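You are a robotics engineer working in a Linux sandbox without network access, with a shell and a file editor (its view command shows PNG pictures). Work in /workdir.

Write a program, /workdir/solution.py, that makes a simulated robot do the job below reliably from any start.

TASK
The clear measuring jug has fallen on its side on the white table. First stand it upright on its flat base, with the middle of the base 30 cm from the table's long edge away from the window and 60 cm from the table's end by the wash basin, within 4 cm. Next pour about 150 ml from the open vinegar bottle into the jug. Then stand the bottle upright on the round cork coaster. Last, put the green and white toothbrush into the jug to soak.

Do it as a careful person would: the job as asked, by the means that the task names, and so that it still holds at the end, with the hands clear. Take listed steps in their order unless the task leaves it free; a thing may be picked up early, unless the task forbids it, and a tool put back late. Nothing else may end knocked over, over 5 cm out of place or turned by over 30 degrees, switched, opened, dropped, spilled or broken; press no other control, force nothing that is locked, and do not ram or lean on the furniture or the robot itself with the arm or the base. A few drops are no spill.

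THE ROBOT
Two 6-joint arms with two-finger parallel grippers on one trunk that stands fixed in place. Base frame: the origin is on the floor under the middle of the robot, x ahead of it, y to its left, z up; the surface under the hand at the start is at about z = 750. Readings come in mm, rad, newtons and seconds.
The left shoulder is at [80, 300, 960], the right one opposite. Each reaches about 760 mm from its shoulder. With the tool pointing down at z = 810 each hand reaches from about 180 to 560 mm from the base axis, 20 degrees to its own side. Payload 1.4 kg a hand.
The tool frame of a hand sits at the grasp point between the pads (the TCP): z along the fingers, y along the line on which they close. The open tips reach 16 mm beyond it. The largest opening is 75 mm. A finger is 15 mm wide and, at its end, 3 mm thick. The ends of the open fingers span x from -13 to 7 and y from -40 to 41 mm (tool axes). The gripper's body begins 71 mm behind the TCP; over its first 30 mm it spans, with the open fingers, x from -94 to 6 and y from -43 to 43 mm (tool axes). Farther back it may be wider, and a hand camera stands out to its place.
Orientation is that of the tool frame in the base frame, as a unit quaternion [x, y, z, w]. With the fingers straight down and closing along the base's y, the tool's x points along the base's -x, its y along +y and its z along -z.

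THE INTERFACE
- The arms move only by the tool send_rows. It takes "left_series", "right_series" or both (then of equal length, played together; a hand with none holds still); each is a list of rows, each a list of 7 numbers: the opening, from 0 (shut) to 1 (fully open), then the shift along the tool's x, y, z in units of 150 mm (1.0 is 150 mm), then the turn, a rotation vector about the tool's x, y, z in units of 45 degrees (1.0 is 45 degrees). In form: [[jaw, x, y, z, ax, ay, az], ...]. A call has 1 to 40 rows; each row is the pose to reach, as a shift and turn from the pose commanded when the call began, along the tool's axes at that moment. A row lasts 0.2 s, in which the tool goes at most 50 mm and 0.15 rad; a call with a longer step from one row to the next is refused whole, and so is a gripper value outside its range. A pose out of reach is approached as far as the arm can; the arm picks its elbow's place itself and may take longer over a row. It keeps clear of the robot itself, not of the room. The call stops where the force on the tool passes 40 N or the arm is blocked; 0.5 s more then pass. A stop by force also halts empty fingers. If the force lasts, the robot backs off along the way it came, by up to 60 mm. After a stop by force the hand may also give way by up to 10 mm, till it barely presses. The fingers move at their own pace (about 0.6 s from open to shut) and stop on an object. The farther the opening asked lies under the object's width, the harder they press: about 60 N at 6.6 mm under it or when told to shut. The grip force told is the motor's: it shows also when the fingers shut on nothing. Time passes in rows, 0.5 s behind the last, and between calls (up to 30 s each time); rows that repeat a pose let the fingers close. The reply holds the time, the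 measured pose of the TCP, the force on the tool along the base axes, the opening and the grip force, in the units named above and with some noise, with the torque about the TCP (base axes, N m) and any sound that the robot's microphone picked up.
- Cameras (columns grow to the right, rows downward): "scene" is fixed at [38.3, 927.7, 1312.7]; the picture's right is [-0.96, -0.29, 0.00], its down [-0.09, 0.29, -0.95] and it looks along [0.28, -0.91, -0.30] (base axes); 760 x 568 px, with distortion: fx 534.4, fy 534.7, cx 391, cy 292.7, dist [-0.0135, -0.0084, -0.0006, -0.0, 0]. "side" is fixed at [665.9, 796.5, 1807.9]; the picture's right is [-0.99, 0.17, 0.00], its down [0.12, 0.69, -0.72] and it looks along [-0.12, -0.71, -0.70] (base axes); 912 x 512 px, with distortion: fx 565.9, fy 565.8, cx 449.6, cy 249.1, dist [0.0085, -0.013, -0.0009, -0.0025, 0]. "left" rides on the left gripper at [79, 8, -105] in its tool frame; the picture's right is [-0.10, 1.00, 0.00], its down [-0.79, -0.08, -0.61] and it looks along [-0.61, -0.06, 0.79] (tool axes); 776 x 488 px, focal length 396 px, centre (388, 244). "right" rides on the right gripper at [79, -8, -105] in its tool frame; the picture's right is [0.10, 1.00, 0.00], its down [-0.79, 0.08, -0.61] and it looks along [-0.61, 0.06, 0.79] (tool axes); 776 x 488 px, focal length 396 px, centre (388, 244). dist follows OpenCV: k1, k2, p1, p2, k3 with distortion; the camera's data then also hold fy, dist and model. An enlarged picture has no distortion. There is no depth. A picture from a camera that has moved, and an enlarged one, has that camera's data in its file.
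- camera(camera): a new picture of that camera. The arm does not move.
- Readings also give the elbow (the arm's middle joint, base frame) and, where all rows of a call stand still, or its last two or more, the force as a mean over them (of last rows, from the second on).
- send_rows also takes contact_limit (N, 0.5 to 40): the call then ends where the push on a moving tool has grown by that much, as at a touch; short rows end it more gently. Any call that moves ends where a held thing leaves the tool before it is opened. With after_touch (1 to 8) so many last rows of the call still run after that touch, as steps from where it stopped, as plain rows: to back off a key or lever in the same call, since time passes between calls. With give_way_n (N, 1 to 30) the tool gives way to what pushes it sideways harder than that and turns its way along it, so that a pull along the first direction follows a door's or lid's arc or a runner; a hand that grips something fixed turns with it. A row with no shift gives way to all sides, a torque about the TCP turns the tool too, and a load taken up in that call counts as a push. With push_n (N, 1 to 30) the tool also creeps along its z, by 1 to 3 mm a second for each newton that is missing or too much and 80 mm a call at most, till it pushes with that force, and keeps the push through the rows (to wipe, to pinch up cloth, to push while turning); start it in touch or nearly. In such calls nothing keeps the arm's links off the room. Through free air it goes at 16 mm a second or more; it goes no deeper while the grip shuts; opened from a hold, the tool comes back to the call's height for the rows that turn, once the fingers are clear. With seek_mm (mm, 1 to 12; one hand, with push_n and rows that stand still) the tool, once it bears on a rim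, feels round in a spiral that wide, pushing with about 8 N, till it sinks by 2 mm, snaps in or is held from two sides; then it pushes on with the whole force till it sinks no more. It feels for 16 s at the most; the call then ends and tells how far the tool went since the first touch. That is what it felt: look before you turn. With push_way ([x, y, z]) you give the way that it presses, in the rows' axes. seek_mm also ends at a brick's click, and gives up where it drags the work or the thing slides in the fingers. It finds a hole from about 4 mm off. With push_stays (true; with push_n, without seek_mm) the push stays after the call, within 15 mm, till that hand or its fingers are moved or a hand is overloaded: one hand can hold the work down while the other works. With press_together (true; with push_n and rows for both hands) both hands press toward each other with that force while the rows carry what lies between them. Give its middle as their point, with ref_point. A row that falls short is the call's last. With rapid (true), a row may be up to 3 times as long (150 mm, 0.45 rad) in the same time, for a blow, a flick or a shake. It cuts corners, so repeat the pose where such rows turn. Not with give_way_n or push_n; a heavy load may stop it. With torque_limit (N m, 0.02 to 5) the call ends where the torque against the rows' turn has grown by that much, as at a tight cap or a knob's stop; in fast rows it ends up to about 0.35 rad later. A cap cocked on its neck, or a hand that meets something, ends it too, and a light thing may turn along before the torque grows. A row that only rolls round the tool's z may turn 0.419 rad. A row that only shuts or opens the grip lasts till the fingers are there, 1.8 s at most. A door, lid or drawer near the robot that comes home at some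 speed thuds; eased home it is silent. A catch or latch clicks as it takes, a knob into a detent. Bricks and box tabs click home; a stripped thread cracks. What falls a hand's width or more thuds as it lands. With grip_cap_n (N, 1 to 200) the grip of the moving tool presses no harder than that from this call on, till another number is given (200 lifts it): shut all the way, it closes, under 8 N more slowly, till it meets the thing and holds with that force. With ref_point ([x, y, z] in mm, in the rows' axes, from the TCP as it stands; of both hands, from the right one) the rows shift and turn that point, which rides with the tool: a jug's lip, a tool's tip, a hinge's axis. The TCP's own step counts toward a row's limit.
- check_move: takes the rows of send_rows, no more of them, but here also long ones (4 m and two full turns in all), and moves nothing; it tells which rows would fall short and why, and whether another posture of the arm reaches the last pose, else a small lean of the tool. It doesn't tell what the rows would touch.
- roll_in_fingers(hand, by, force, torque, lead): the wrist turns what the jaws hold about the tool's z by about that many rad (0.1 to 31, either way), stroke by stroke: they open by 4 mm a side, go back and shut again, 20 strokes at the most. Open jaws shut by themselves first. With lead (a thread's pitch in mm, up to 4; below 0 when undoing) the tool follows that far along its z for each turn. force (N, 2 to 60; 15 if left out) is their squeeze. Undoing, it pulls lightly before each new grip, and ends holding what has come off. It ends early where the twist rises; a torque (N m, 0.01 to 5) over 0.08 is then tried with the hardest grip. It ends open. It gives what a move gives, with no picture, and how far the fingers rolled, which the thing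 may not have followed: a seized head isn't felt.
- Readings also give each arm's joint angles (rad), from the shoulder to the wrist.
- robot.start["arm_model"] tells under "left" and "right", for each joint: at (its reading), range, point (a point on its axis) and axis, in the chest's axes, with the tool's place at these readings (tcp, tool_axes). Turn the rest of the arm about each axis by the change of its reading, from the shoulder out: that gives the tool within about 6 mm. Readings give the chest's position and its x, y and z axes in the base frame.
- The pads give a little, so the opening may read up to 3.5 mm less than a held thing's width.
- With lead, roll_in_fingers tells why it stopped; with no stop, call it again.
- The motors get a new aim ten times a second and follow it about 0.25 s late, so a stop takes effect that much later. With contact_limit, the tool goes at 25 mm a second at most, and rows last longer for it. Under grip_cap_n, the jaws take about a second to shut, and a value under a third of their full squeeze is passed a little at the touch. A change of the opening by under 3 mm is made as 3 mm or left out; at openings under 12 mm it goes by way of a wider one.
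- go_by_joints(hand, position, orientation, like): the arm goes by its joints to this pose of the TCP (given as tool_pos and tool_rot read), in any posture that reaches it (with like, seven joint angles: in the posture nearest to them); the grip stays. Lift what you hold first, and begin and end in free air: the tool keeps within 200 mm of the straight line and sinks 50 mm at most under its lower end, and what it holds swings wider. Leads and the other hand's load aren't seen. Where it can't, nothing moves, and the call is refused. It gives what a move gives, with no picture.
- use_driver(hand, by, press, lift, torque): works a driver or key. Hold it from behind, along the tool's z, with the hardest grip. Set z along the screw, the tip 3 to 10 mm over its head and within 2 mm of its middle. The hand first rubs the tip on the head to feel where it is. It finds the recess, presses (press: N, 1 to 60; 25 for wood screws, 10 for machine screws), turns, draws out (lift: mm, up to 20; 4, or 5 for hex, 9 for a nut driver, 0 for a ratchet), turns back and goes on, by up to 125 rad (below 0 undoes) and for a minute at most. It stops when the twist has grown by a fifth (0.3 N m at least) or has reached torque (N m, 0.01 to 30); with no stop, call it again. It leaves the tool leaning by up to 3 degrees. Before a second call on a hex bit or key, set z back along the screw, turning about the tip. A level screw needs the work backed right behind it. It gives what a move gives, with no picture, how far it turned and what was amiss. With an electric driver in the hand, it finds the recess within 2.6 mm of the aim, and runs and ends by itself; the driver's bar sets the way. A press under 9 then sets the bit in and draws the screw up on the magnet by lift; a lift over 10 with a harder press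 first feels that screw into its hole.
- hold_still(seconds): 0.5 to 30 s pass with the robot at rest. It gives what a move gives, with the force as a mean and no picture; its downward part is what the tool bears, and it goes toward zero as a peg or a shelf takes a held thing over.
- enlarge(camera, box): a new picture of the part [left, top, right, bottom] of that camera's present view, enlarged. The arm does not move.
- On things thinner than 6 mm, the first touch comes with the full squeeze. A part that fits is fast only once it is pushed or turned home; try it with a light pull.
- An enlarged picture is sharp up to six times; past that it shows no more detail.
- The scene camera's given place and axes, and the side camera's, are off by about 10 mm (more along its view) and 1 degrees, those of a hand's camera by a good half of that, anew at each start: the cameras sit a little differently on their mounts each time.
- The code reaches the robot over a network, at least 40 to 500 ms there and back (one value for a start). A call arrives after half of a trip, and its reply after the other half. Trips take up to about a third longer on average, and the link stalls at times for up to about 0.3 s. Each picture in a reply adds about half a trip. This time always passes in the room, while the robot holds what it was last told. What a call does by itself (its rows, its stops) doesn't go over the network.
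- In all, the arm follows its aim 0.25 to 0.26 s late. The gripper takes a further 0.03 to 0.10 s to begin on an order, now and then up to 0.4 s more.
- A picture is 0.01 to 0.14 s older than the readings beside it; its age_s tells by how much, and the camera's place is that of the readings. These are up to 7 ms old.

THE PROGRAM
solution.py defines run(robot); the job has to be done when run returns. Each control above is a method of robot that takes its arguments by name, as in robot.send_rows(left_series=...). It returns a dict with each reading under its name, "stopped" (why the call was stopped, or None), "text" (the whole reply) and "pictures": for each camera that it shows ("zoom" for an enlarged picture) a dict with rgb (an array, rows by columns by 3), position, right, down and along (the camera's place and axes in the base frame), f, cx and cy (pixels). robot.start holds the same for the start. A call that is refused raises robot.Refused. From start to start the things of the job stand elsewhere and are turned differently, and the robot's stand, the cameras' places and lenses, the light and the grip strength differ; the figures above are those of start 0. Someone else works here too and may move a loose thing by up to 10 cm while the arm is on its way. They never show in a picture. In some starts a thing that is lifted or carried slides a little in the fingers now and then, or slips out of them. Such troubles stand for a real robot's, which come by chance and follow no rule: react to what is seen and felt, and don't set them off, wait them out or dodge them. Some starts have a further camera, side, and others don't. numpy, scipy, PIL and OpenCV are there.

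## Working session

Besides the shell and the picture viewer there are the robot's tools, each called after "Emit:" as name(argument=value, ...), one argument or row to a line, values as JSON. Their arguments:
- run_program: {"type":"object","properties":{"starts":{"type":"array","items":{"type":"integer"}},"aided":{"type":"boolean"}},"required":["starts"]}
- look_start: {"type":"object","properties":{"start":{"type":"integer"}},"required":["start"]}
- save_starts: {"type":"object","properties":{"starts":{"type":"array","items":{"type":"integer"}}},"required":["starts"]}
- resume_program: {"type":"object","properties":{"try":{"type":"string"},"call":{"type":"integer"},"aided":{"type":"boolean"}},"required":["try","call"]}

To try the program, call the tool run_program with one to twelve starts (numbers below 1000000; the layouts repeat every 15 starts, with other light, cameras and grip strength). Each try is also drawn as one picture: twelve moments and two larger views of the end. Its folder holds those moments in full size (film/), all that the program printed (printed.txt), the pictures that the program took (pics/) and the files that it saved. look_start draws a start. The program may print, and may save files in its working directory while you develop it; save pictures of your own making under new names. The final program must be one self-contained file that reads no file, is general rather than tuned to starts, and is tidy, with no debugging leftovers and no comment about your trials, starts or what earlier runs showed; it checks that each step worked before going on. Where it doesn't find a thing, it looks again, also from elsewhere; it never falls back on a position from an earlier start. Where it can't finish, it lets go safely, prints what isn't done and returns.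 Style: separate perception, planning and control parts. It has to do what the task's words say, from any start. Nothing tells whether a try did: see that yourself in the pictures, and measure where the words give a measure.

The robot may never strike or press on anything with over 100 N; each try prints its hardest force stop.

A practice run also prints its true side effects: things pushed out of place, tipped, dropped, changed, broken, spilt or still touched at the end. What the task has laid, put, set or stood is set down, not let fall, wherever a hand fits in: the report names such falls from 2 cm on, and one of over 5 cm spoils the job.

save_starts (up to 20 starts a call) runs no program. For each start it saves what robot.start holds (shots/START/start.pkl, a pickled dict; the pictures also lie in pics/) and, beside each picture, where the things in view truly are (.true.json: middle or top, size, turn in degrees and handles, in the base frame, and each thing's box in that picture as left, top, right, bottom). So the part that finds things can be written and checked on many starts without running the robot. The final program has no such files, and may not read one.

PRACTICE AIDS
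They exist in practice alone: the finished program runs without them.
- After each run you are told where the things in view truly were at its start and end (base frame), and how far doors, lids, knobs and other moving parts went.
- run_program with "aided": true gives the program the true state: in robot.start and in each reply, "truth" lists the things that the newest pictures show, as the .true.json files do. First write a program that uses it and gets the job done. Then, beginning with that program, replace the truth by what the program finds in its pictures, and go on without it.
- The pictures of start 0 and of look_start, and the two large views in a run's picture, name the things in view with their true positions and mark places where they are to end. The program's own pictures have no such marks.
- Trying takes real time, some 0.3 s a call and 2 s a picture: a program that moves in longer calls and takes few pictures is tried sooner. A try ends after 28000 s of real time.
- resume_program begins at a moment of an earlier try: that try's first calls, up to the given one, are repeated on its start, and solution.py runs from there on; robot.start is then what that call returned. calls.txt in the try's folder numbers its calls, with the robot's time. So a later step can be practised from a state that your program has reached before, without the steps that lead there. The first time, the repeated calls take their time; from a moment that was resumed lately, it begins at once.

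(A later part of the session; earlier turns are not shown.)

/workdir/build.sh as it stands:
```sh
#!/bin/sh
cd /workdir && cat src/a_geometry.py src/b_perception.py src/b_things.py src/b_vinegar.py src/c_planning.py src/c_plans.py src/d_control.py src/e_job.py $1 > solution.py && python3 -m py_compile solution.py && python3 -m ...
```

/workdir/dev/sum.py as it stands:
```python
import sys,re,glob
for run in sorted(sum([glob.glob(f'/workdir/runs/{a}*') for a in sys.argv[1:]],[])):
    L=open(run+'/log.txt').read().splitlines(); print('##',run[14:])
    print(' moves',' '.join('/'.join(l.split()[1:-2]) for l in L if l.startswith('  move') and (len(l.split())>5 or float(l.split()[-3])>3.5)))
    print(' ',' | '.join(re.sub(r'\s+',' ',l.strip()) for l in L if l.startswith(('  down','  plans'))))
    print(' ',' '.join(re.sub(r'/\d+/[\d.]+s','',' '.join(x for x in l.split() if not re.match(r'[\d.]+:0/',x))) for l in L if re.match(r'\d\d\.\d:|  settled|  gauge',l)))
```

```bash
cd /workdir && cat src/d_control.py; cat dev/harness.py dev/r_full.py
```

```text
# ======================================================================================
# Control
# ======================================================================================

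class Trouble(Exception):
    """A step did not go as planned."""


class Lost(Trouble):
    """A thing is not where it was taken to be."""


class Stopped(Trouble):
    """An arm was stopped on its way, and may have touched something."""


def tool_reading(reply, side):
    return pose(Rotation.from_quat(reply[side + "_tool_rot"]).as_matrix(), reply[side + "_tool_pos"])


class Arm:
    """Moves one arm along true tool poses. The calibration turns them into what the motors must read."""
    DRAG = np.array([0.0025, 0.001, 0.001, 0.001, 0.004, 0.004])      # rad lost to friction without any torque
    FRICTION = np.array([0.1, 0.105, 0.095, 0.07, 0.07, 0.07])        # share of the torque that friction takes

    def __init__(self, robot, side, calibration):
        self.robot, self.side, self.calibration = robot, side, calibration
        self.kinematics = calibration.kinematics[side]
        self.grip, self.load = 1.0, 0.0       # the opening asked for, and the kg that the hand bears
        self.holds, self.held = None, None    # the name of the thing in the hand, and its pose in the tool frame
        self.trim = np.zeros((2, 6))          # what the joints need beyond the reckoned lead: always, and the way they go
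        self.way = np.zeros(6)                # how each joint last went against its friction, from -1 to 1
        self.read(robot.start)
        self.aim = self.reading
        self.command = self.kinematics.forward(self.reading)

    def read(self, reply):
        """The joint angles are taken from the tool's pose, which is told more finely, where the two agree."""
        self.reply, self.opening = reply, reply[self.side + "_width"]
        told = np.array(reply[self.side + "_joint angles"])[JOINTS]
        fine = self.kinematics.inverse(tool_reading(reply, self.side))[0]
        self.reading = fine if np.abs(fine - told).max() < 0.004 else told

    @property
    def pose(self):
        return self.calibration.tool(self.side, self.reading, self.load)

    @property
    def q(self):
        return self.kinematics.inverse(self.pose)[0]

    def lead(self, q, load):
        """By how much the command must lead the soft joints to bear a load, and to overcome their friction."""
        own, total = gravity_torques(self.kinematics, q, 0.0), gravity_torques(self.kinematics, q, load)
        return (own - total) / STIFFNESS, self.DRAG + self.FRICTION * np.abs(total) / STIFFNESS

    def commanded(self, q):
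        return self.kinematics.forward(np.clip(q, self.kinematics.low + 0.005, self.kinematics.high - 0.005))

    def send(self, commands, **options):
        """Send commanded poses as rows. Returns why the arm stopped, or None."""
        steps = inverse(self.command) @ commands
        rows = np.c_[np.full(len(steps), self.grip), steps[:, :3, 3] / 150, turn_of(steps) / (np.pi / 4)]
        self.read(self.robot.send_rows(**{self.side + "_series": rows.tolist()}, **options))
        self.command = commands[-1]
        stopped = self.reply["stopped"] or next((str(v) for k, v in self.reply.items() if "out of reach" in k), None)
        if not stopped or self.only_sagged(stopped):
            return None
        self.load = self.load if self.opening > 1.5 else 0.0
        self.aim, self.trim = self.reading, np.zeros((2, 6))
        self.take_command(self.commanded(self.reading + 0.85 * self.lead(self.reading, self.load)[0]))
        return stopped

    def only_sagged(self, stopped):
        """Whether a loaded arm that was taken as blocked gets to its aim after all."""
        def miss():
            return distance(*self.kinematics.forward(np.array([self.reading, self.aim])))
        print("  STOP", stopped, round(miss()))  # DEBUG
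        return "blocked" in stopped and self.load > 0.3 and miss() < 90 and self.take_command(self.command) and miss() < 25

    def take_command(self, command):
        """A stop replaces the commanded pose by one that is not told: give the arm a known one again."""
        self.command = command
        try:
            self.read(self.robot.go_by_joints(hand=self.side, position=command[:3, 3].tolist(),
                                              orientation=Rotation.from_matrix(command[:3, :3]).as_quat().tolist(),
                                              like=self.reply[self.side + "_joint angles"]))
        except self.robot.Refused:
            return False
        return True

    def drive(self, q, sag, friction, **options):
        """One call through joint readings, each led against the load and against friction."""
        way, ways = np.zeros(6), []
        for step in np.diff(np.vstack([self.reading, q]), axis=0):
            way = np.clip(way + np.clip(step / 0.002, -0.7, 0.7), -1, 1)
            ways.append(way)
        led, self.way = q + sag + self.trim[0] + np.array(ways) * np.maximum(friction + self.trim[1], 0), way
        if np.abs(sag[-1]).max() > 0.04:
            # the robot takes an arm that rests far from its command as blocked, unless it reads a force to match:
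            # friction bears some of the load at the shoulder and the wrist, and the elbow keeps its strain
            strain = np.r_[way[0], np.sign(sag[-1, 1:4]) * [-0.7, 1.6, -0.3], way[4:]]
            led, self.way = np.vstack([led, np.tile(led[-1] + (strain - way) * friction[-1], (4, 1))]), np.zeros(6)
        commands = self.commanded(led)
        first = between(self.command, commands[0], int(row_count(self.command, commands[0])) + 2)[1:-1]
        self.aim = q[-1]
        return self.send(np.concatenate([first, commands]), **options)

    def follow(self, poses, speed=1.0, loads=None, **options):
        """Go through true tool poses, starting and ending gently. Returns why the arm stopped, or None."""
        loads = np.full(len(poses), self.load) if loads is None else loads
        q = self.calibration.readings(self.side, poses, loads)
        q += np.linspace(1, 0, len(q))[:, None] * (self.reading - q[0])
        sag, friction = self.lead(q, loads)
        T = self.kinematics.forward(q + sag)
        done = np.r_[0, np.cumsum(np.maximum(row_count(T[:-1], T[1:]), np.abs(np.diff(q, axis=0)).max(1) / 0.14) + 1e-6)]
        calls = int(done[-1] / speed / 30) + 1
        rows = np.arange(int(done[-1] / speed / calls) + 4) + 0.5
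        at = np.cumsum(np.tile(np.minimum(3, np.minimum(rows, rows[::-1])), calls))
        table = np.stack([np.interp(at / at[-1] * done[-1], done, c) for c in np.c_[q, sag, friction, loads].T], -1)
        for part in np.split(table, calls):
            self.load = part[-1, 18]
            stopped = self.drive(*np.split(part[:, :18], 3, axis=1), **options)
            if stopped:
                return stopped
        return None

    def run(self, poses, speed=1.0, loads=None):
        stopped = self.follow(poses, speed, loads)
        if stopped:
            raise Stopped(f"the {self.side} arm was stopped: {stopped}")

    def travel(self, path, speed=1.0):
        self.trim = np.zeros((2, 6))
        self.run(self.kinematics.forward(path), speed)

    def slide(self, goal, speed=0.5):
        """A straight move to a true tool pose."""
        self.run(between(self.pose, goal, 12), speed)

    def learn(self):
        """Take in by how much the last move fell short in free air: as friction, as bias and as weight."""
        shares = np.array([1 - self.way ** 2 / 2, self.way / 2])
        self.trim, self.aim = np.clip(self.trim + shares * (self.aim - self.reading), -0.06, 0.06), self.reading
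        if self.load > 0.2:
            per_kg, friction = self.lead(self.reading, 1.0)
            more = (per_kg / friction ** 2) @ self.trim[0] / ((per_kg / friction ** 2) @ per_kg)
            self.load += more
            self.trim[0] -= more * per_kg

    def move_to(self, goal, speed=0.5, within=2.5):
        """A straight move, repeated until the soft joints have brought the tool to this true pose."""
        log = []  # DEBUG
        for _ in range(4):
            self.slide(goal, speed)
            self.learn()
            miss = max(distance(self.pose, goal), 100 * np.linalg.norm(turn_of(inverse(goal) @ self.pose)))
            log.append(round(miss, 1))  # DEBUG
            if miss < within:
                break
        print("  move", *log, "load %.2f" % self.load)  # DEBUG

    def bear(self, load):
        """Take up a load, or leave it to the table, without moving."""
        self.trim = np.zeros((2, 6))
        self.run(np.repeat(self.pose[None], 8, 0), 0.2, np.linspace(self.load, load, 8))

    def rest(self):
        """Take the strain off the joints' friction, so that the arm does not creep."""
        self.aim = self.reading
        self.send(self.commanded(self.reading + self.lead(self.reading, self.load)[0])[None])

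    def set_grip(self, opening, rows=4, **options):
        self.grip = float(np.clip(opening / MAX_OPENING, 0, 1))
        self.send(np.repeat(self.command[None], rows, 0), **options)

    def wait(self, seconds):
        self.read(self.robot.hold_still(seconds=seconds))


def row_count(A, B):
    """How many rows the steps between poses take, with some room to spare."""
    return np.maximum(distance(A, B) / 40, np.linalg.norm(turn_of(inverse(A) @ B), axis=-1) / 0.12)


class Eyes:
    """Takes pictures with the hands' cameras and ties each into the calibration."""

    def __init__(self, robot, arms, calibration, scene):
        self.robot, self.arms, self.calibration, self.scene = robot, arms, calibration, scene

    def look(self, arm, tie=True):
        arm.wait(0.5)
        view = View(self.robot.camera(camera=arm.side)["pictures"][arm.side], arm.side, arm.reading, arm.opening, arm.load)
        self.calibration.add(view)
        self.mask(view)
        if tie and self.calibration.connect(len(self.calibration.views) - 1, reach=24):
            self.calibration.solve(rounds=4)
        return view

    def enlarge(self, view, points):
        """A new, sharper picture of the points, while the arm still stands where it took the view."""
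        pixels, size = view.project(points), np.array(view.rgb.shape[1::-1], float)
        box = size * np.clip((np.ptp(pixels, axis=0) / size).max() * 1.25, 1 / 6, 1)
        corner = np.clip((pixels.min(0) + pixels.max(0) - box) / 2, 0, size - box)
        reply = self.robot.enlarge(camera=view.side, box=np.r_[corner, corner + box].round().tolist())
        part = View(reply["pictures"]["zoom"], view.side, view.q, view.opening, view.load, whole=view)
        self.mask(part)
        return part

    def mask(self, view):
        """Mark what the arms hide, and where known things hide the table."""
        to_camera = inverse(view.pose)
        for piece in hand_outlines(view.opening):
            view.hide(apply(inverse(self.calibration.mount(view.side)), piece), 0.015 if self.calibration.fingertips else 0.06)
        for arm in self.arms.values():
            hand = hand_spheres(arm.side, arm.opening)
            centres, radii = arm_spheres(arm.kinematics, hand, arm.q)
            for k in range(len(hand) + 3 if arm.side == view.side else 0, len(radii)):
                view.hide(apply(to_camera, skin(centres[k:k + 1], radii[k:k + 1])), 0.005)
            if arm.holds:
                self.scene[arm.holds] = arm.pose @ arm.held
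        for cloud in self.scene.clouds():
            view.hide(apply(to_camera, cloud), 0.02, view.bare)


def make_calibration(start):
    chest = np.array(start["chest position"])
    kinematics = {side: Kinematics(start["arm_model"][side], chest) for side in SIDES}
    mounts = {}
    for side in SIDES:
        picture = start["pictures"][side]
        axes = Rotation.from_matrix(np.stack([picture[k] for k in ("right", "down", "along")], -1)).as_matrix()
        mounts[side] = inverse(tool_reading(start, side)) @ pose(axes, picture["position"])
    return Calibration(kinematics, mounts)


# ---- development harness ----
import pickle, os, resource, time, traceback
import builtins
_LOG = open("log.txt", "w")
def print(*a, **k):
    builtins.print(*a, **{**k, "file": _LOG, "flush": True})
    if a and str(a[0]).lstrip().startswith(("Trouble", "Not", "The jug", "STOP", "SOUND", "Traceback", "Error")): builtins.print(*a, flush=True)
class _Counting:
    def __init__(s, robot, n=0): s.r, s.n, s.start, s.Refused, s.t = robot, n, robot.start, robot.Refused, 0
    def __getattr__(s, k):
        f = getattr(s.r, k)
        def call(**kw):
            out = f(**kw); s.n += 1; s.t = out.get("time_s", s.t)
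            if out.get("sound"): print("  SOUND", s.n, out["sound"])
            if out.get("truth"): _TRUTH[s.n] = out["truth"]
            return out
        return call
class _P(pickle.Pickler):
    def persistent_id(s, o):
        if isinstance(o, type) and globals().get(o.__name__) is o and o.__module__ == Job.__module__: return o.__name__
        if isinstance(o, _Counting): return "robot"
def _load(path, robot=None):
    u = pickle.Unpickler(open(path, "rb")); u.persistent_load = lambda k: robot if k == "robot" else globals()[k]
    return u.load()
def _save(o, path):
    with open(path, "wb") as f: _P(f).dump(o)
def _checkpoint(job, name):
    r = job.eyes.robot; _save((job, r.n), f"cp_{r.n}.pkl")
    print(f"== {name}: call {r.n}, t {r.t:.0f}, cpu {time.process_time():.0f}, mem {resource.getrusage(0).ru_maxrss >> 10}", flush=True)
_SENDS, _TRUTH = [], {}
def _patch():
    send, mask = Arm.send, Eyes.mask
    def logged(s, commands, **kw):
        q0, c0 = s.reading, s.kinematics.inverse(s.command)[0]; out = send(s, commands, **kw)
        _SENDS.append((s.robot.n, s.side, s.load, q0, c0, s.kinematics.inverse(commands)[0], s.reading, out, s.reply[s.side + "_contact_force"], s.reply[s.side + "_moment"], s.opening)); return out
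    Arm.send = logged
    def masked(s, view):
        mask(s, view); os.makedirs("views", exist_ok=True)
        _save((view, dict(s.scene.poses), {k: (a.pose, a.held, a.holds) for k, a in s.arms.items()}), f"views/{s.robot.n:04d}.pkl")
    Eyes.mask = masked
    def wrap(name):
        f = getattr(Job, name)
        def g(s, *a, **k):
            _checkpoint(s, name)
            if name in _STOP: raise SystemExit
            return f(s, *a, **k)
        setattr(Job, name, g)
    for name in ("stand_jug", "pour", "put_bottle", "soak_brush", "finish"): wrap(name)
_STOP = []
def _start(robot, path=None):
    _patch(); r = _Counting(robot)
    if path is None: return Job(r)
    job, r.n = _load(path, r)
    return job
def _run(job):
    try:
        job.work(); job.finish()
    except SystemExit: pass
    except Exception: print("Traceback", traceback.format_exc()[-900:])
    finally: _save(_SENDS, "sends.pkl"); _save(_TRUTH, "truth.pkl")
def run(robot):
    _run(_start(robot))
```

```bash
cd /workdir && ./build.sh "dev/harness.py dev/r_full.py"; df -h /workdir | tail -1; du -sh runs
```

```text
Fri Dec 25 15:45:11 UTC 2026
/dev/vda        252G   12G   71G  14% /
8.2G	runs
```

Emit:
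run_program(
  starts=[22,23,24,26,27],
  aided=true,
)

```text
start 22: the program ran to its end; ended at 627 s after 244 calls; force stops 0; side effects: none; picture: runs/027_start22/film.png
truly, at the start (base frame, mm): measuring jug middle [473.0, -283.0, 798.0], turned -81.0 degrees; white table top [770.0, -240.0, 750.0], turned -90.0 degrees; vinegar bottle middle [345.0, 30.0, 866.0], turned -10.0 degrees; coaster middle [471.0, 245.0, 753.0], turned 5.0 degrees; old toothbrush middle [299.0, -281.0, 758.0], turned 60.0 degrees; spray bottle trigger middle [457.0, -508.0, 975.0], turned to -0.0 degrees (shut 0.0, open 20.0); lid middle [306.0, 120.0, 759.0], turned -90.0 degrees; spray bottle middle [492.0, -520.0, 885.0], turned -20.0 degrees; bar of soap middle [699.0, -220.0, 765.0], turned -90.0 degrees; red hot water paddle middle [804.0, 301.0, 950.0], turned to -0.0 degrees (shut 0.0, open 20.0); blue cold water paddle middle [800.0, 198.0, 950.0], turned to -0.0 degrees (shut 0.0, open 20.0)
truly, at the end (base frame, mm): measuring jug middle [568.0, -101.0, 822.0], turned -1.0 degrees; white table top [770.0, -240.0, 750.0], turned -90.0 degrees; vinegar bottle middle [479.0, 239.0, 872.0], turned 98.0 degrees; coaster middle [475.0, 245.0, 753.0], turned 6.0 degrees; old toothbrush middle [542.0, -101.0, 835.0], turned 42.0 degrees; spray bottle trigger middle [457.0, -508.0, 975.0], turned to -0.0 degrees (shut 0.0, open 20.0)
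truly, parts that move: spray bottle trigger turns from 0 (shut) to 20 (open) degrees: -0 at the start, -0 to -0 on the way, -0 at the end; red hot water paddle turns from 0 (shut) to 20 (open) degrees: -0 at the start, -0 to -0 on the way, -0 at the end; blue cold water paddle turns from 0 (shut) to 20 (open) degrees: -0 at the start, -0 to -0 on the way, -0 at the end
Trouble: the brush is no longer where it was
The jug holds about 147 ml.

start 23: the program ran to its end; ended at 695 s after 294 calls; force stops 0; side effects: none; picture: runs/027_start23/film.png
truly, at the start (base frame, mm): measuring jug middle [411.0, -191.0, 801.0], turned -98.0 degrees; white table top [720.0, -190.0, 750.0], turned -90.0 degrees; vinegar bottle middle [337.0, 113.0, 866.0], turned -39.0 degrees; coaster middle [455.0, 444.0, 753.0], turned 118.0 degrees; old toothbrush middle [397.0, -234.0, 758.0], turned -11.0 degrees; spray bottle trigger middle [480.0, -368.0, 975.0], turned to -0.0 degrees (shut 0.0, open 20.0); lid middle [330.0, 260.0, 759.0], turned -90.0 degrees; spray bottle middle [515.0, -380.0, 885.0], turned -20.0 degrees; dry dropping middle [611.0, 228.0, 752.0], turned -35.0 degrees; bar of soap middle [649.0, -170.0, 765.0], turned -90.0 degrees; blue cold water paddle middle [750.0, 248.0, 950.0], turned to -0.0 degrees (shut 0.0, open 20.0); red hot water paddle middle [754.0, 351.0, 950.0], turned to -0.0 degrees (shut 0.0, open 20.0); drip tray grille middle [782.0, 302.0, 778.0], turned -92.0 degrees; drip tray middle [782.0, 302.0, 768.0], turned -92.0 degrees
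truly, at the end (base frame, mm): measuring jug middle [512.0, -49.0, 822.0], turned 17.0 degrees; white table top [720.0, -190.0, 750.0], turned -90.0 degrees; vinegar bottle middle [463.0, 448.0, 872.0], turned 25.0 degrees; coaster middle [461.0, 451.0, 753.0], turned 118.0 degrees; old toothbrush middle [509.0, -25.0, 837.0], turned 85.0 degrees; spray bottle trigger middle [480.0, -368.0, 975.0], turned to -0.0 degrees (shut 0.0, open 20.0); spray bottle middle [515.0, -380.0, 885.0], turned -20.0 degrees; lid middle [330.0, 260.0, 759.0], turned -90.0 degrees
truly, parts that move: spray bottle trigger turns from 0 (shut) to 20 (open) degrees: -0 at the start, -0 to -0 on the way, -0 at the end; blue cold water paddle turns from 0 (shut) to 20 (open) degrees: -0 at the start, -0 to -0 on the way, -0 at the end; red hot water paddle turns from 0 (shut) to 20 (open) degrees: -0 at the start, -0 to -0 on the way, -0 at the end
Trouble: no hand can take the brush as it lies
Trouble: no hand can take the brush as it lies
Trouble: no hand can take the brush as it lies
Trouble: no hand can take the brush as it lies
Trouble: no hand can take the brush as it lies
Not done: the toothbrush is not in the jug
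The jug holds about 147 ml.

start 24: the program ran to its end; ended at 575 s after 235 calls; force stops 0; side effects: none; picture: runs/027_start24/film.png
truly, at the start (base frame, mm): measuring jug middle [473.0, -83.0, 798.0], turned -81.0 degrees; white table top [770.0, -40.0, 750.0], turned -90.0 degrees; vinegar bottle middle [464.0, 246.0, 866.0], turned 79.0 degrees; coaster middle [350.0, 503.0, 753.0], turned -110.0 degrees; old toothbrush middle [310.0, -90.0, 758.0], turned 97.0 degrees; lid middle [292.0, 320.0, 759.0], turned -90.0 degrees; spray bottle trigger middle [443.0, -308.0, 975.0], turned to -0.0 degrees (shut 0.0, open 20.0); spray bottle middle [478.0, -320.0, 885.0], turned -20.0 degrees; bar of soap middle [699.0, -20.0, 765.0], turned -90.0 degrees
truly, at the end (base frame, mm): measuring jug middle [566.0, 109.0, 822.0], turned 19.0 degrees; white table top [770.0, -40.0, 750.0], turned -90.0 degrees; vinegar bottle middle [354.0, 510.0, 872.0], turned 130.0 degrees; coaster middle [350.0, 504.0, 753.0], turned -110.0 degrees; old toothbrush middle [549.0, 114.0, 838.0], turned -58.0 degrees; spray bottle trigger middle [443.0, -308.0, 975.0], turned to -0.0 degrees (shut 0.0, open 20.0); spray bottle middle [478.0, -320.0, 885.0], turned -20.0 degrees; lid middle [292.0, 320.0, 759.0], turned -90.0 degrees
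truly, parts that move: spray bottle trigger turns from 0 (shut) to 20 (open) degrees: -0 at the start, -0 to -0 on the way, -0 at the end; blue cold water paddle turns from 0 (shut) to 20 (open) degrees: -0 at the start, -0 to -0 on the way, -0 at the end; red hot water paddle turns from 0 (shut) to 20 (open) degrees: -0 at the start, -0 to -0 on the way, -0 at the end
The jug holds about 141 ml.

start 26: the program ran to its end; ended at 633 s after 245 calls; force stops 0; side effects: none; picture: runs/027_start26/film.png
truly, at the start (base frame, mm): measuring jug middle [473.0, -83.0, 798.0], turned -81.0 degrees; white table top [770.0, -40.0, 750.0], turned -90.0 degrees; vinegar bottle middle [609.0, 269.0, 866.0], turned 9.0 degrees; coaster middle [554.0, 427.0, 753.0], turned 107.0 degrees; old toothbrush middle [428.0, -261.0, 758.0], turned -98.0 degrees; lid middle [461.0, 320.0, 759.0], turned -90.0 degrees; spray bottle trigger middle [611.0, -308.0, 975.0], turned to -0.0 degrees (shut 0.0, open 20.0); spray bottle middle [646.0, -320.0, 885.0], turned -20.0 degrees; dry dropping middle [661.0, 378.0, 752.0], turned -35.0 degrees; blue cold water paddle middle [800.0, 398.0, 950.0], turned to -0.0 degrees (shut 0.0, open 20.0); dispenser plug middle [720.0, -575.0, 930.0], turned 180.0 degrees; bar of soap middle [699.0, -20.0, 765.0], turned -90.0 degrees
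truly, at the end (base frame, mm): measuring jug middle [568.0, 99.0, 822.0], turned 1.0 degrees; white table top [770.0, -40.0, 750.0], turned -90.0 degrees; vinegar bottle middle [551.0, 429.0, 872.0], turned 43.0 degrees; coaster middle [555.0, 427.0, 753.0], turned 107.0 degrees; old toothbrush middle [548.0, 106.0, 836.0], turned -40.0 degrees; spray bottle trigger middle [611.0, -308.0, 975.0], turned to -0.0 degrees (shut 0.0, open 20.0)
truly, parts that move: spray bottle trigger turns from 0 (shut) to 20 (open) degrees: -0 at the start, -0 to -0 on the way, -0 at the end; blue cold water paddle turns from 0 (shut) to 20 (open) degrees: -0 at the start, -0 to -0 on the way, -0 at the end; red hot water paddle turns from 0 (shut) to 20 (open) degrees: -0 at the start, -0 to -0 on the way, -0 at the end
Trouble: the brush is no longer where it was
The jug holds about 157 ml.

start 27: the program ran to its end; ended at 526 s after 224 calls; force stops 0; side effects: none; picture: runs/027_start27/film.png
truly, at the start (base frame, mm): measuring jug middle [423.0, -183.0, 798.0], turned -81.0 degrees; white table top [720.0, -140.0, 750.0], turned -90.0 degrees; vinegar bottle middle [547.0, 166.0, 866.0], turned -8.0 degrees; coaster middle [541.0, 314.0, 753.0], turned 1.0 degrees; old toothbrush middle [263.0, -388.0, 758.0], turned 79.0 degrees; lid middle [364.0, 220.0, 759.0], turned -90.0 degrees; spray bottle trigger middle [514.0, -408.0, 975.0], turned to -0.0 degrees (shut 0.0, open 20.0); spray bottle middle [549.0, -420.0, 885.0], turned -20.0 degrees; dry dropping middle [611.0, 278.0, 752.0], turned -35.0 degrees; bar of soap middle [649.0, -120.0, 765.0], turned -90.0 degrees; blue cold water paddle middle [750.0, 298.0, 950.0], turned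 to -0.0 degrees (shut 0.0, open 20.0); dry dropping middle [650.0, -74.0, 751.0], turned -110.0 degrees; red hot water paddle middle [754.0, 401.0, 950.0], turned to -0.0 degrees (shut 0.0, open 20.0); drip tray grille middle [782.0, 352.0, 778.0], turned -92.0 degrees; drip tray middle [782.0, 352.0, 768.0], turned -92.0 degrees
truly, at the end (base frame, mm): measuring jug middle [519.0, 0.0, 822.0], turned -4.0 degrees; white table top [720.0, -140.0, 750.0], turned -90.0 degrees; vinegar bottle middle [542.0, 306.0, 872.0], turned 21.0 degrees; coaster middle [541.0, 314.0, 753.0], turned 1.0 degrees; old toothbrush middle [504.0, 11.0, 838.0], turned -81.0 degrees; spray bottle trigger middle [514.0, -408.0, 975.0], turned to -0.0 degrees (shut 0.0, open 20.0); lid middle [364.0, 220.0, 759.0], turned -90.0 degrees; spray bottle middle [549.0, -420.0, 885.0], turned -20.0 degrees
truly, parts that move: spray bottle trigger turns from 0 (shut) to 20 (open) degrees: -0 at the start, -0 to -0 on the way, -0 at the end; blue cold water paddle turns from 0 (shut) to 20 (open) degrees: -0 at the start, -0 to -0 on the way, -0 at the end; red hot water paddle turns from 0 (shut) to 20 (open) degrees: -0 at the start, -0 to -0 on the way, -0 at the end
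  STOP stopped in row 17 (left hand): the arm was blocked; the commanded pose is now the measured one 3
  STOP stopped in row 25 (left hand): the arm was blocked; the commanded pose is now the measured one 67
The jug holds about 151 ml.
```

```bash
cd /workdir; python3 dev/sum.py 027 | cut -c1-400; grep -n "brush\|==\|Trouble" runs/027_start23/log.txt | tail -50
```

```text
## 027_start22
 moves 
  plans jug [1.3, -1.0] | down [ 1.2 -1.2 0.4] 0.4 | plans bottle [1.3, 0.9] | down [ 6.4 -1.7 6.3] 1.7 | plans brush [-1.0, 1.3] | plans brush [-1.0, 1.3]
  gauge 0.61 2.0 85.0:12 86.1:23 87.4:36 88.9:80 90.0:106 90.6:134 settled 147 load 0.60
## 027_start23
 moves 5.0 7.7/8.0/7.4/7.5
  plans jug [1.3, -1.0] | down [ 0.4 -1.8 -1.4] 0.4 | plans bottle [0.89, -1.0] | down [15.3 5.7 14.8] 4.1 | plans brush [-1.0, 1.3] | plans brush [-1.0, -1.0] | plans brush [-1.0, -1.0] | plans brush [-1.0, -1.0] | plans brush [-1.0, -1.0] | plans brush [-1.0, -1.0] | plans brush [-1.0, -1.0] | plans brush [-1.0, -1.0] | plans brush [-1.0, -1.0] | plans brush [-1.0, -1.0] | plans brush [-1.0, -1.
  gauge 0.58 2.0 87.0:24 87.6:47 88.8:77 89.9:99 90.4:117 90.7:137 settled 147 load 0.72
## 027_start24
 moves 2.8/2.7/0.4 4.1/3.1/1.5
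  plans jug [1.3, -1.0] | down [ 2.4 1.1 -2.1] 0.3 | plans bottle [1.28, -1.0] | down [-0.2 0.9 -1.8] 0.5 | plans brush [0.89, 0.98]
  gauge 0.55 1.75 83.0:12 83.8:38 85.1:72 86.4:102 86.9:121 87.2:136 settled 141 load 0.76
## 027_start26
 moves 5.7
  plans jug [1.3, 0.17] | down [ 2.9 -1.4 0.4] 0.7 | plans bottle [1.3, -1.0] | down [ 1.3 1.3 -0.1] 0.6 | plans brush [-1.0, 1.3] | plans brush [1.3, 1.3]
  gauge 0.59 2.0 87.0:12 88.2:33 89.7:66 91.1:101 91.7:123 92.1:133 92.4:150 settled 157 load 0.55
## 027_start27
 moves 
  plans jug [1.3, -1.0] | down [ 2.3 -0.5 1.1] 0.6 | plans bottle [1.3, -1.0] | down [ 1.8 0.2 -0.3] 0.1 | plans brush [-1.0, 1.3]
  gauge 0.64 1.75 85.0:40 85.8:65 87.1:91 87.8:112 88.2:130 88.4:145 settled 151 load 0.70
5:== stand_jug: call 56, t 98, cpu 49, mem 399
18:== pour: call 93, t 203, cpu 66, mem 399
32:== put_bottle: call 147, t 327, cpu 86, mem 399
39:  found brush [ 332. -213.  756.] 3 0.14
40:== soak_brush: call 184, t 414, cpu 100, mem 399
41:  plans brush [-1.0, 1.3]
43:  recheck brush [ 9.3 -2.9  0. ] 0.88 0.4
45:  recheck brush [ 6.8 -1.4  0. ] 0.86 0.43
47:  hold brush [ 1. -1.  3.] [0. 1. 1.] 0.62  hold brush [-4.  2. 29.] [-1. 25. -1.] 0.79 0.33 7.6
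48:  hold brush [-5. -0. -2.] [-1.  2. -0.] 0.53  hold brush [-28.   0.  -5.] [ 0.  0. -1.] 0.66 1.22 7.6
53:  found brush [529.  33. 757.] 2 0.25
54:== soak_brush: call 221, t 491, cpu 120, mem 399
55:  plans brush [-1.0, -1.0]
56:  plans brush [-1.0, -1.0]
57:Trouble: no hand can take the brush as it lies
61:  found brush [529.  33. 755.] 2 0.25
62:== soak_brush: call 239, t 540, cpu 133, mem 399
63:  plans brush [-1.0, -1.0]
64:  plans brush [-1.0, -1.0]
65:Trouble: no hand can take the brush as it lies
69:  found brush [528.  33. 756.] 2 0.25
70:== soak_brush: call 257, t 590, cpu 148, mem 399
71:  plans brush [-1.0, -1.0]
72:  plans brush [-1.0, -1.0]
73:Trouble: no hand can take the brush as it lies
77:  found brush [529.  34. 756.] 2 0.24
78:== soak_brush: call 275, t 640, cpu 163, mem 401
79:  plans brush [-1.0, -1.0]
80:  plans brush [-1.0, -1.0]
81:Trouble: no hand can take the brush as it lies
85:  found brush [529.  35. 757.] 2 0.25
86:== soak_brush: call 293, t 688, cpu 176, mem 408
87:  plans brush [-1.0, -1.0]
88:  plans brush [-1.0, -1.0]
89:Trouble: no hand can take the brush as it lies
90:== finish: call 293, t 688, cpu 176, mem 408
91:Not done: the toothbrush is not in the jug
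```

View /workdir/runs/027_start23/film.png

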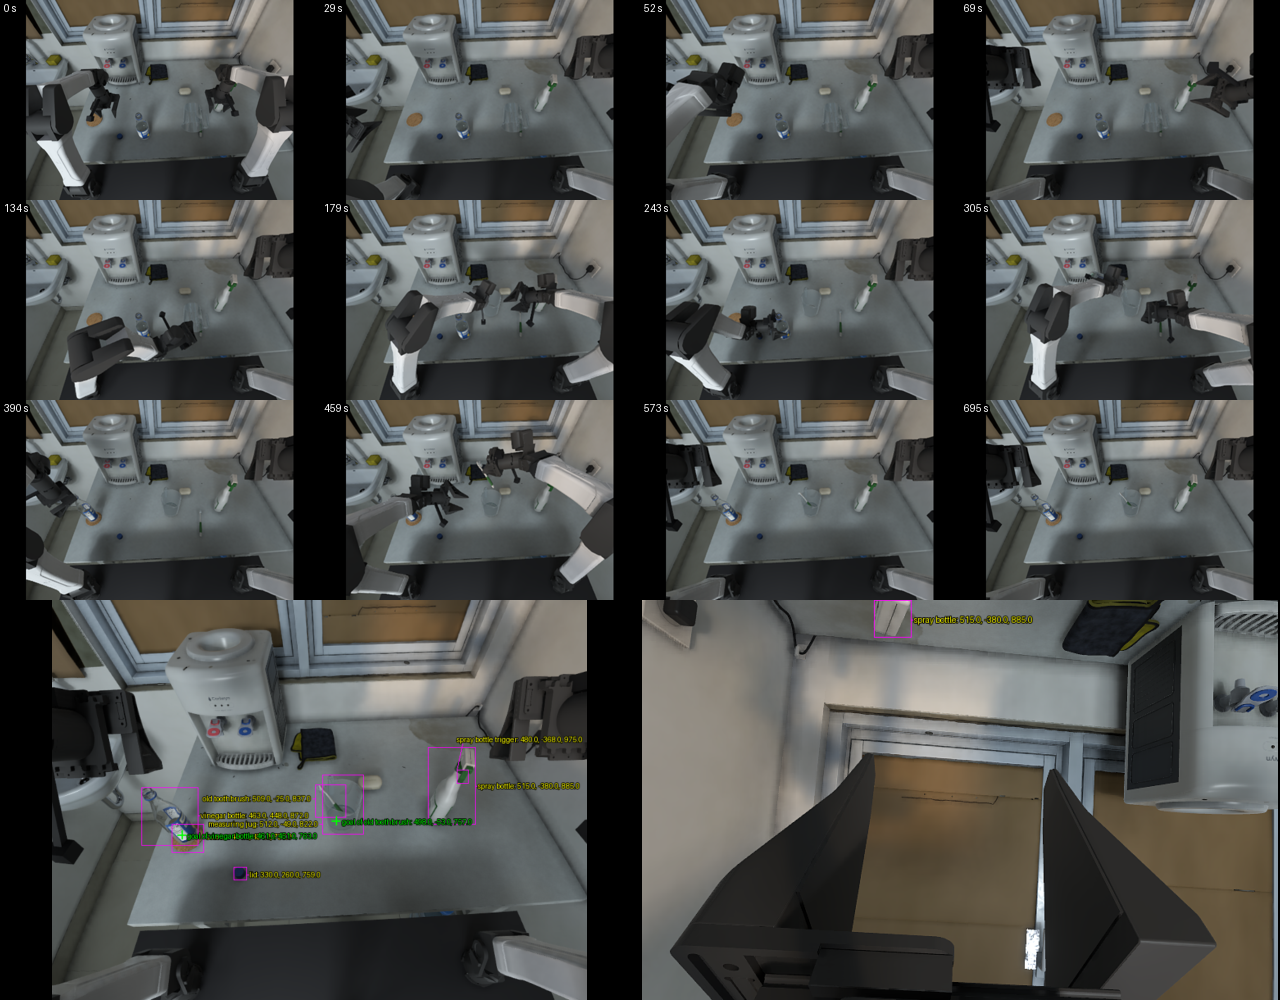

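```bash
cd /workdir && cat src/c_plans.py
```

```text
def backed(poses, lengths):
    """Tool poses (..., 4, 4) drawn back along the fingers by each of the lengths: (..., n, 4, 4)."""
    return poses[..., None, :, :] @ shift(-np.outer(lengths, UP))


def raised(poses, heights):
    return shift(np.outer(heights, UP)) @ poses[..., None, :, :]


def gap_to(clouds, points):
    """The least distance from each set of points (..., n, 3) to the clouds, up to 100."""
    tree = cKDTree(np.vstack(list(clouds) + [[[0, 0, -1000]]]))
    return np.minimum(tree.query(points, distance_upper_bound=100)[0].min(-1), 100)


def fits_hand(grasps, shape, opening, least):
    """Which grasps (tool poses in the thing's frame) let the open hand come in without touching the thing."""
    hand, tree = hand_spheres("left", opening), cKDTree(shape.points(4.0))
    gap = tree.query(apply(backed(grasps, (0, 15, 30)), hand[:, :3]))[0] - hand[:, 3]
    return (gap[..., :FINGER_SPHERES].min((1, 2)) > least) & (gap[..., FINGER_SPHERES:].min((1, 2)) > 7)


Handling = collections.namedtuple("Handling", [
    "opening",      # with which the hand comes
    "standoffs",    # the distances from which it looks again
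    "press",        # how far it sinks before it shuts, so that the fingertips surely touch the table
    "held",         # the range of its opening once the thing is held
    "mass",         # in kg
    "low",          # how much lower than elsewhere the fingers may go
    "lift",         # how high the thing is lifted
    "rest"])        # the height of the thing's origin when it rests on the table
HANDLING = {"jug": Handling(38.0, (80, 34), 0.0, (-1, 9), 0.12, 25.0, 60.0, 0.0),
            "bottle": Handling(MAX_OPENING, (85, 52), 0.0, (58, 70), 0.68, 25.0, 170.0, 0.0),
            "brush": Handling(44.0, (90, 35), 5.0, (3, 18), 0.0, 60.0, 80.0, Brush.AXIS_Z)}


def jug_grasps():
    """Pinches of the wall at the rim, clear of handle and spout, with the fingers slanted along the rim."""
    grasps = np.array([pose(about(2, place)) @ pose(about(1, Jug.TAPER) @ tool_axes(-UP, [way, 0, 0]) @ about(1, -slant), [58, 0, 134])
                       for place in np.radians(np.r_[45:136:15, -135:-44:15]) for way in (1, -1)
                       for slant in np.radians([0, 20, 35, 45, 55])])
    return grasps[fits_hand(grasps, Jug, HANDLING["jug"].opening, 1.5)]


def bottle_grasps():
    """Grips round the body from the side, the fingers along x and a little downward."""
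    grasps = np.array([pose(about(1, dip) @ tool_axes([1, 0, 0], [0, way, 0]), [0, 0, height]) @ shift([0, 0, 4])
                       for way in (1, -1) for height in (92, 106) for dip in np.radians([10, 18, 25, 34])])
    return grasps[fits_hand(grasps, Bottle, MAX_OPENING, 1.0)]


def camera_is_up(grasp):
    return grasp[2, 0] > 0


def brush_grasps():
    """Grips across the handle near its end, the fingers slanted toward the head."""
    grasps = []
    for x, way, slant in itertools.product((-84, -72), (1, -1), np.radians([-15, 0, 12, 24, 36])):
        R = about(1, -slant) @ tool_axes(-UP, [0, way, 0])
        lowest = (np.array([[-9, 0, 13], [0, 0, 16], [7, 0, 16]]) @ R[2]).min()
        grasps.append(pose(R, np.array([x, 0, 0]) - R[:, 2] * (lowest + Brush.AXIS_Z - 1.5) / R[2, 2]))
    return np.array(grasps)


def rate_pick(space, name, tools):
    way = np.concatenate([backed(tools, np.linspace(HANDLING[name].standoffs[0], 0, 4)), raised(tools, (25, 50))], -3)
    return space.rate(way, HANDLING[name].low)


def rate_place(space, name, tools):
    way = np.concatenate([raised(tools, (50, 25)), backed(tools, np.linspace(0, HANDLING[name].standoffs[0], 4))], -3)
    return space.rate(way, HANDLING[name].low)


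def ranked(rating, count):
    """Index tuples of the best ratings above zero."""
    order = np.argsort(-rating, axis=None)[:count]
    return [np.unravel_index(k, rating.shape) for k in order if rating.flat[k] > 0]


def best_rating(options):
    return options[0][0] if options else -1.0


def joint_rating(*ratings):
    """Mostly the worst of the ratings; the others decide between equals."""
    ratings = np.broadcast_arrays(*ratings)
    return np.min(ratings, axis=0) * (1 + 0.3 * np.mean(np.clip(ratings, 0, 1), axis=0))


def jug_goals(scene):
    """The jug's poses at its place, and how well each leaves room round it; the handle should not face the bottle."""
    goals = pose(about(2, np.radians(np.arange(0, 360, 10))), scene.jug_place)
    room = (gap_to(scene.clouds(without=("jug", "brush")), apply(goals, Jug.points(15))) - 8) / 35
    return goals, np.minimum(room, 1.0 - 0.35 * np.maximum(0, goals[:, :3, 0] @ unit([-0.5, 1, 0])))


def plan_jug(space, scene):
    """Options (rating, grasp), best first, for taking the jug to its place."""
    grasps, (goals, room) = jug_grasps(), jug_goals(scene)
    pick = rate_pick(space, "jug", scene["jug"] @ grasps)
    grasps, pick = grasps[pick > 0], pick[pick > 0]
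    if not len(grasps):
        return []
    rating = joint_rating(pick[:, None], rate_place(space, "jug", goals @ grasps[:, None]), room).max(1)
    return [(rating[k], grasps[k]) for k, in ranked(rating, 5)]


def spun(T, step=10):
    return T @ pose(about(2, np.radians(np.arange(0, 360, step))))


class Pour:
    """The held bottle's poses as it tips toward a heading, its lip as low over the jug as bottle and hand allow."""
    TILTS = np.radians(np.arange(0, 111, 5))
    LIP = np.array([Bottle.LIP_RADIUS, 0, Bottle.HEIGHT])
    SHORT = np.interp(np.degrees(TILTS), [0, 15, 45, 110], [120, 100, 20, 20])     # of the jug's middle
    LEAST = np.interp(np.degrees(TILTS), [0, 60], [Bottle.HEIGHT + HANDLING["bottle"].lift, Jug.HEIGHT + 28])

    def __init__(self, grasp, spin, way):
        self.way, self.spin = way, spin
        hand = hand_spheres("left", 2 * Bottle.RADIUS)
        body = np.vstack([Bottle.points(6.0), skin(apply(grasp, hand[:, :3]), hand[:, 3] + 6)]) @ about(2, spin).T
        body = (body - self.LIP) @ np.swapaxes(about(1, self.TILTS), 1, 2)
        aside = np.maximum(np.hypot(body[..., 0] - self.SHORT[:, None], body[..., 1]) - Jug.RIM_RADIUS - 8, 0)
        heights = (np.where(aside < 14, Jug.HEIGHT + np.sqrt(np.maximum(14 ** 2 - aside ** 2, 0)), 42) - body[..., 2]).max(1)
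        self.heights = np.maximum(np.maximum.accumulate(heights[::-1])[::-1], self.LEAST)

    def poses(self, jug, degrees):
        """Bottle poses (ways, tilts, 4, 4)."""
        way, tilts = np.asarray(self.way)[..., None], np.radians(degrees)
        lip = jug[:3, 3] - np.interp(tilts, self.TILTS, self.SHORT)[:, None] * heading(way)
        lip = lip + np.interp(tilts, self.TILTS, self.heights)[:, None] * UP
        return pose(about(2, way) @ about(1, tilts), lip) @ shift(-self.LIP) @ pose(about(2, self.spin))


def plan_pour(space, scene, grasp):
    """Options (rating, pour), best first."""
    ways = np.radians(np.arange(0, 360, 15))
    spins = np.radians(np.arange(-90, 91, 22.5)) - np.arctan2(grasp[1, 2], grasp[0, 2])
    others = scene.clouds(without=("bottle", "jug")) + [apply(scene["jug"], np.vstack([Jug.HANDLE, [-72, 0, Jug.HEIGHT]]))]
    toward_watcher = heading(ways) @ unit((space.other_shoulder - scene["jug"][:3, 3]) * [0.3, 1, 0])
    open_view = np.interp(toward_watcher, [-1, -0.5, 0, 1], [0.05, 0.3, 0.75, 1.0])
    rating = []
    for spin in spins:
        pour = Pour(grasp, spin, ways)
        bottles = pour.poses(scene["jug"], np.arange(0, 101, 10))
        room = gap_to(others, apply(bottles, Bottle.points(25))).min(-1)
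        drop = np.interp(np.radians(70), pour.TILTS, pour.heights) - Jug.HEIGHT
        rating.append(joint_rating(space.rate(bottles @ grasp, wanted=16.0), (room - 8) / 14, min(1, 45 / drop), open_view))
    rating = np.array(rating)
    return [(rating[k, m], Pour(grasp, spins[k], ways[m])) for k, m in ranked(rating, 8)]


class Dose:
    """How far to tip the bottle next: each degree frees about as much vinegar, which then runs out over some seconds."""
    FIRST, LAST, ML_PER_DEGREE, LAG = 68.0, 102.0, 25.0, 3.5

    def __init__(self, amount):
        self.amount, self.tilt, self.pending, self.flowing, self.steps = amount, self.FIRST, 0.0, False, 0

    def restart(self, amount):
        """Go on from a settled amount; a top-up goes back to the last tilt and at least one step further."""
        self.amount, self.pending, self.steps = amount, 0.3 * self.pending, 0

    def advance(self):
        if self.flowing:
            wanted = np.clip(0.7 * (AMOUNT_ML - self.amount) + 5, 15, 60)
            step = np.clip((wanted - self.pending) / self.ML_PER_DEGREE, 0, 2)
        else:
            step = (3.0 if self.tilt < 76 else 2.0) if self.amount < 70 else 1.0
        self.tilt, self.pending, self.steps = self.tilt + step, self.pending + step * self.ML_PER_DEGREE, self.steps + 1

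    def note(self, reading, seconds):
        """Take in the gauge's reading; where ripples hide the level, go by what should have run."""
        run = self.pending * (1 - np.exp(-seconds / self.LAG))
        self.pending -= run
        self.flowing = self.flowing or reading > self.amount + 8
        if self.flowing:
            self.amount = reading if reading > self.amount - 8 else self.amount + run

    @property
    def complete(self):
        return self.tilt > self.LAST or self.flowing and self.steps > 0 and self.amount + 0.6 * self.pending + 7 > AMOUNT_ML


def plan_set_down(space, name, goals, grasp, liking=1.0):
    """Options (rating, goal), best first."""
    rating = joint_rating(rate_place(space, name, goals @ grasp), liking)
    return [(rating[k], goals[k]) for k, in ranked(rating, 8)]


def coaster_goals(scene):
    return spun(shift(scene["coaster"][:3, 3] + Coaster.HEIGHT * UP))


def plan_coaster(space, scene, grasp):
    return plan_set_down(space, "bottle", coaster_goals(scene), grasp)


def resting_goals(scene, name, origin, textures):
    """Poses in which a thing rests on the table round its origin, and how well each keeps near it and clear of the rest."""
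    offsets = np.vstack([[0, 0, 0], circle(60, 0, 6), circle(120, 0, 12), circle(180, 0, 12)])
    goals = spun(shift(np.r_[origin[:2], TABLE_Z + HANDLING[name].rest] + offsets)[:, None], 20).reshape(-1, 4, 4)
    points, area = apply(goals, Scene.SHAPES[name].points(20)), scene.area()
    inside = ((points[..., :2] > area[:, 0]) & (points[..., :2] < area[:, 1] - 60)).all((1, 2))
    away = np.hypot(*(goals[:, :2, 3] - origin[:2]).T)
    plain = np.max([texture.plain_share(points * [1, 1, 0]) for texture in textures], axis=0)
    missing = [lathe([0, 50], [0, 150], 15) * [1, 1, 0] + np.r_[place[:2], TABLE_Z] for other, place in scene.sought.items()
               if place is not None and scene[other] is None and other != "brush"]
    rating = np.min([(gap_to(scene.clouds(without=(name,)), points) - 8) / 30, 0.2 + gap_to(missing, points) / 20,
                     1 - away / 400, np.where(away < 1, 1, 0.1 + 0.9 * plain ** 12)], axis=0)
    return goals, np.where(inside, rating, -1.0)


def bottle_holds(space, scene, needs):
    """The ways (space, grasp, rating) of holding the bottle with which all the plans in needs can be carried out."""
    for grasp in bottle_grasps():
        for sign in (1, -1) if camera_is_up(grasp) else (0,):
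            ratings = [0.7 if sign else 1.0]
            for plan in needs:
                ratings.append(min(best_rating(plan(space.rolled(sign), scene, grasp)), 1.0) if ratings[-1] > 0 else -1.0)
            if ratings[-1] > 0:
                yield space.rolled(sign), grasp, ratings


def plan_bottle(space, scene, needs):
    """Options (rating, grasp), best first, for taking the bottle."""
    options = []
    for room, grasp, ratings in bottle_holds(space, scene, needs):
        grasps = spun(np.eye(4)) @ grasp
        rating = joint_rating(rate_pick(room, "bottle", scene["bottle"] @ grasps), *ratings)
        options += [(rating[k], grasps[k]) for k, in ranked(rating, 3)]
    return sorted(options, key=lambda option: -option[0])[:8]


def rate_bottle_places(space, scene, standing, needs):
    """How well the bottle can be taken, from any side, where it stands in each of the poses."""
    rating = np.full(len(standing), -1.0)
    for room, grasp, ratings in bottle_holds(space, scene, needs):
        rating = np.maximum(rating, np.minimum(rate_pick(room, "bottle", standing @ grasp), min(ratings)))
    return np.where(distance(standing[:, None], standing) < 1, rating, -1.0).max(1)


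def brush_goals(scene):
    """Poses of the brush with its head on the jug's floor and its handle leaning toward the far rim."""
    ways, leans, spins = np.meshgrid(np.radians(np.arange(0, 360, 20)), np.radians([6, 15, 24]),
                                     np.radians(np.arange(0, 360, 30)), indexing="ij")
    R = about(2, ways) @ about(1, np.pi / 2 - leans) @ about(0, spins)
    head = scene["jug"][:3, 3] + heading(ways) * 30 + (Jug.FLOOR + 7) * UP
    spout = np.abs(heading(ways) @ scene["jug"][:3, 0])
    return (pose(R, head) @ shift([-Brush.HALF, 0, 0])).reshape(-1, 4, 4), (1 - 1.2 * (0.42 - leans) - 0.05 * spout).ravel()


def plan_dip(space, scene, grasp):
    """Options (rating, goal), best first, for lowering the brush into the jug from above its rim."""
    goals, liking = brush_goals(scene)
    tools = goals @ grasp
    way = np.concatenate([raised(tools, np.linspace(Jug.HEIGHT + 25, 0, 5)), backed(tools, (25, 50))], -3)
    rating = joint_rating(space.rate(way, wanted=16.0), liking)
    return [(rating[k], goals[k]) for k, in ranked(rating, 8)]


def rate_brush_grasps(space, scene, lying):
    """How well each grasp takes the brush from each of its lying poses into the jug: (poses, grasps)."""
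    grasps = brush_grasps()
    pick = rate_pick(space, "brush", lying[:, None] @ grasps)
    dip = [best_rating(plan_dip(space, scene, g)) if p > 0 else -1 for g, p in zip(grasps, pick.max(0))]
    return joint_rating(pick, dip)


def rate_brush_places(space, scene, lying):
    return rate_brush_grasps(space, scene, lying).max(1)


def plan_brush(space, scene):
    """Options (rating, grasp), best first, for a grasp with which the brush goes into the jug."""
    rating, grasps = rate_brush_grasps(space, scene, scene["brush"][None])[0], brush_grasps()
    return [(rating[k], grasps[k]) for k, in ranked(rating, 4)]


def plan_brush_move(space, scene):
    """Options (rating, grasp), best first, for just taking the brush up."""
    grasps = np.concatenate([shift([x, 0, 0]) @ brush_grasps() for x in (0, 40, 90)])
    rating = joint_rating(rate_pick(space, "brush", scene["brush"] @ grasps), 1 - np.abs(grasps[:, 0, 2]))
    return [(rating[k], grasps[k]) for k, in ranked(rating, 4)]
```

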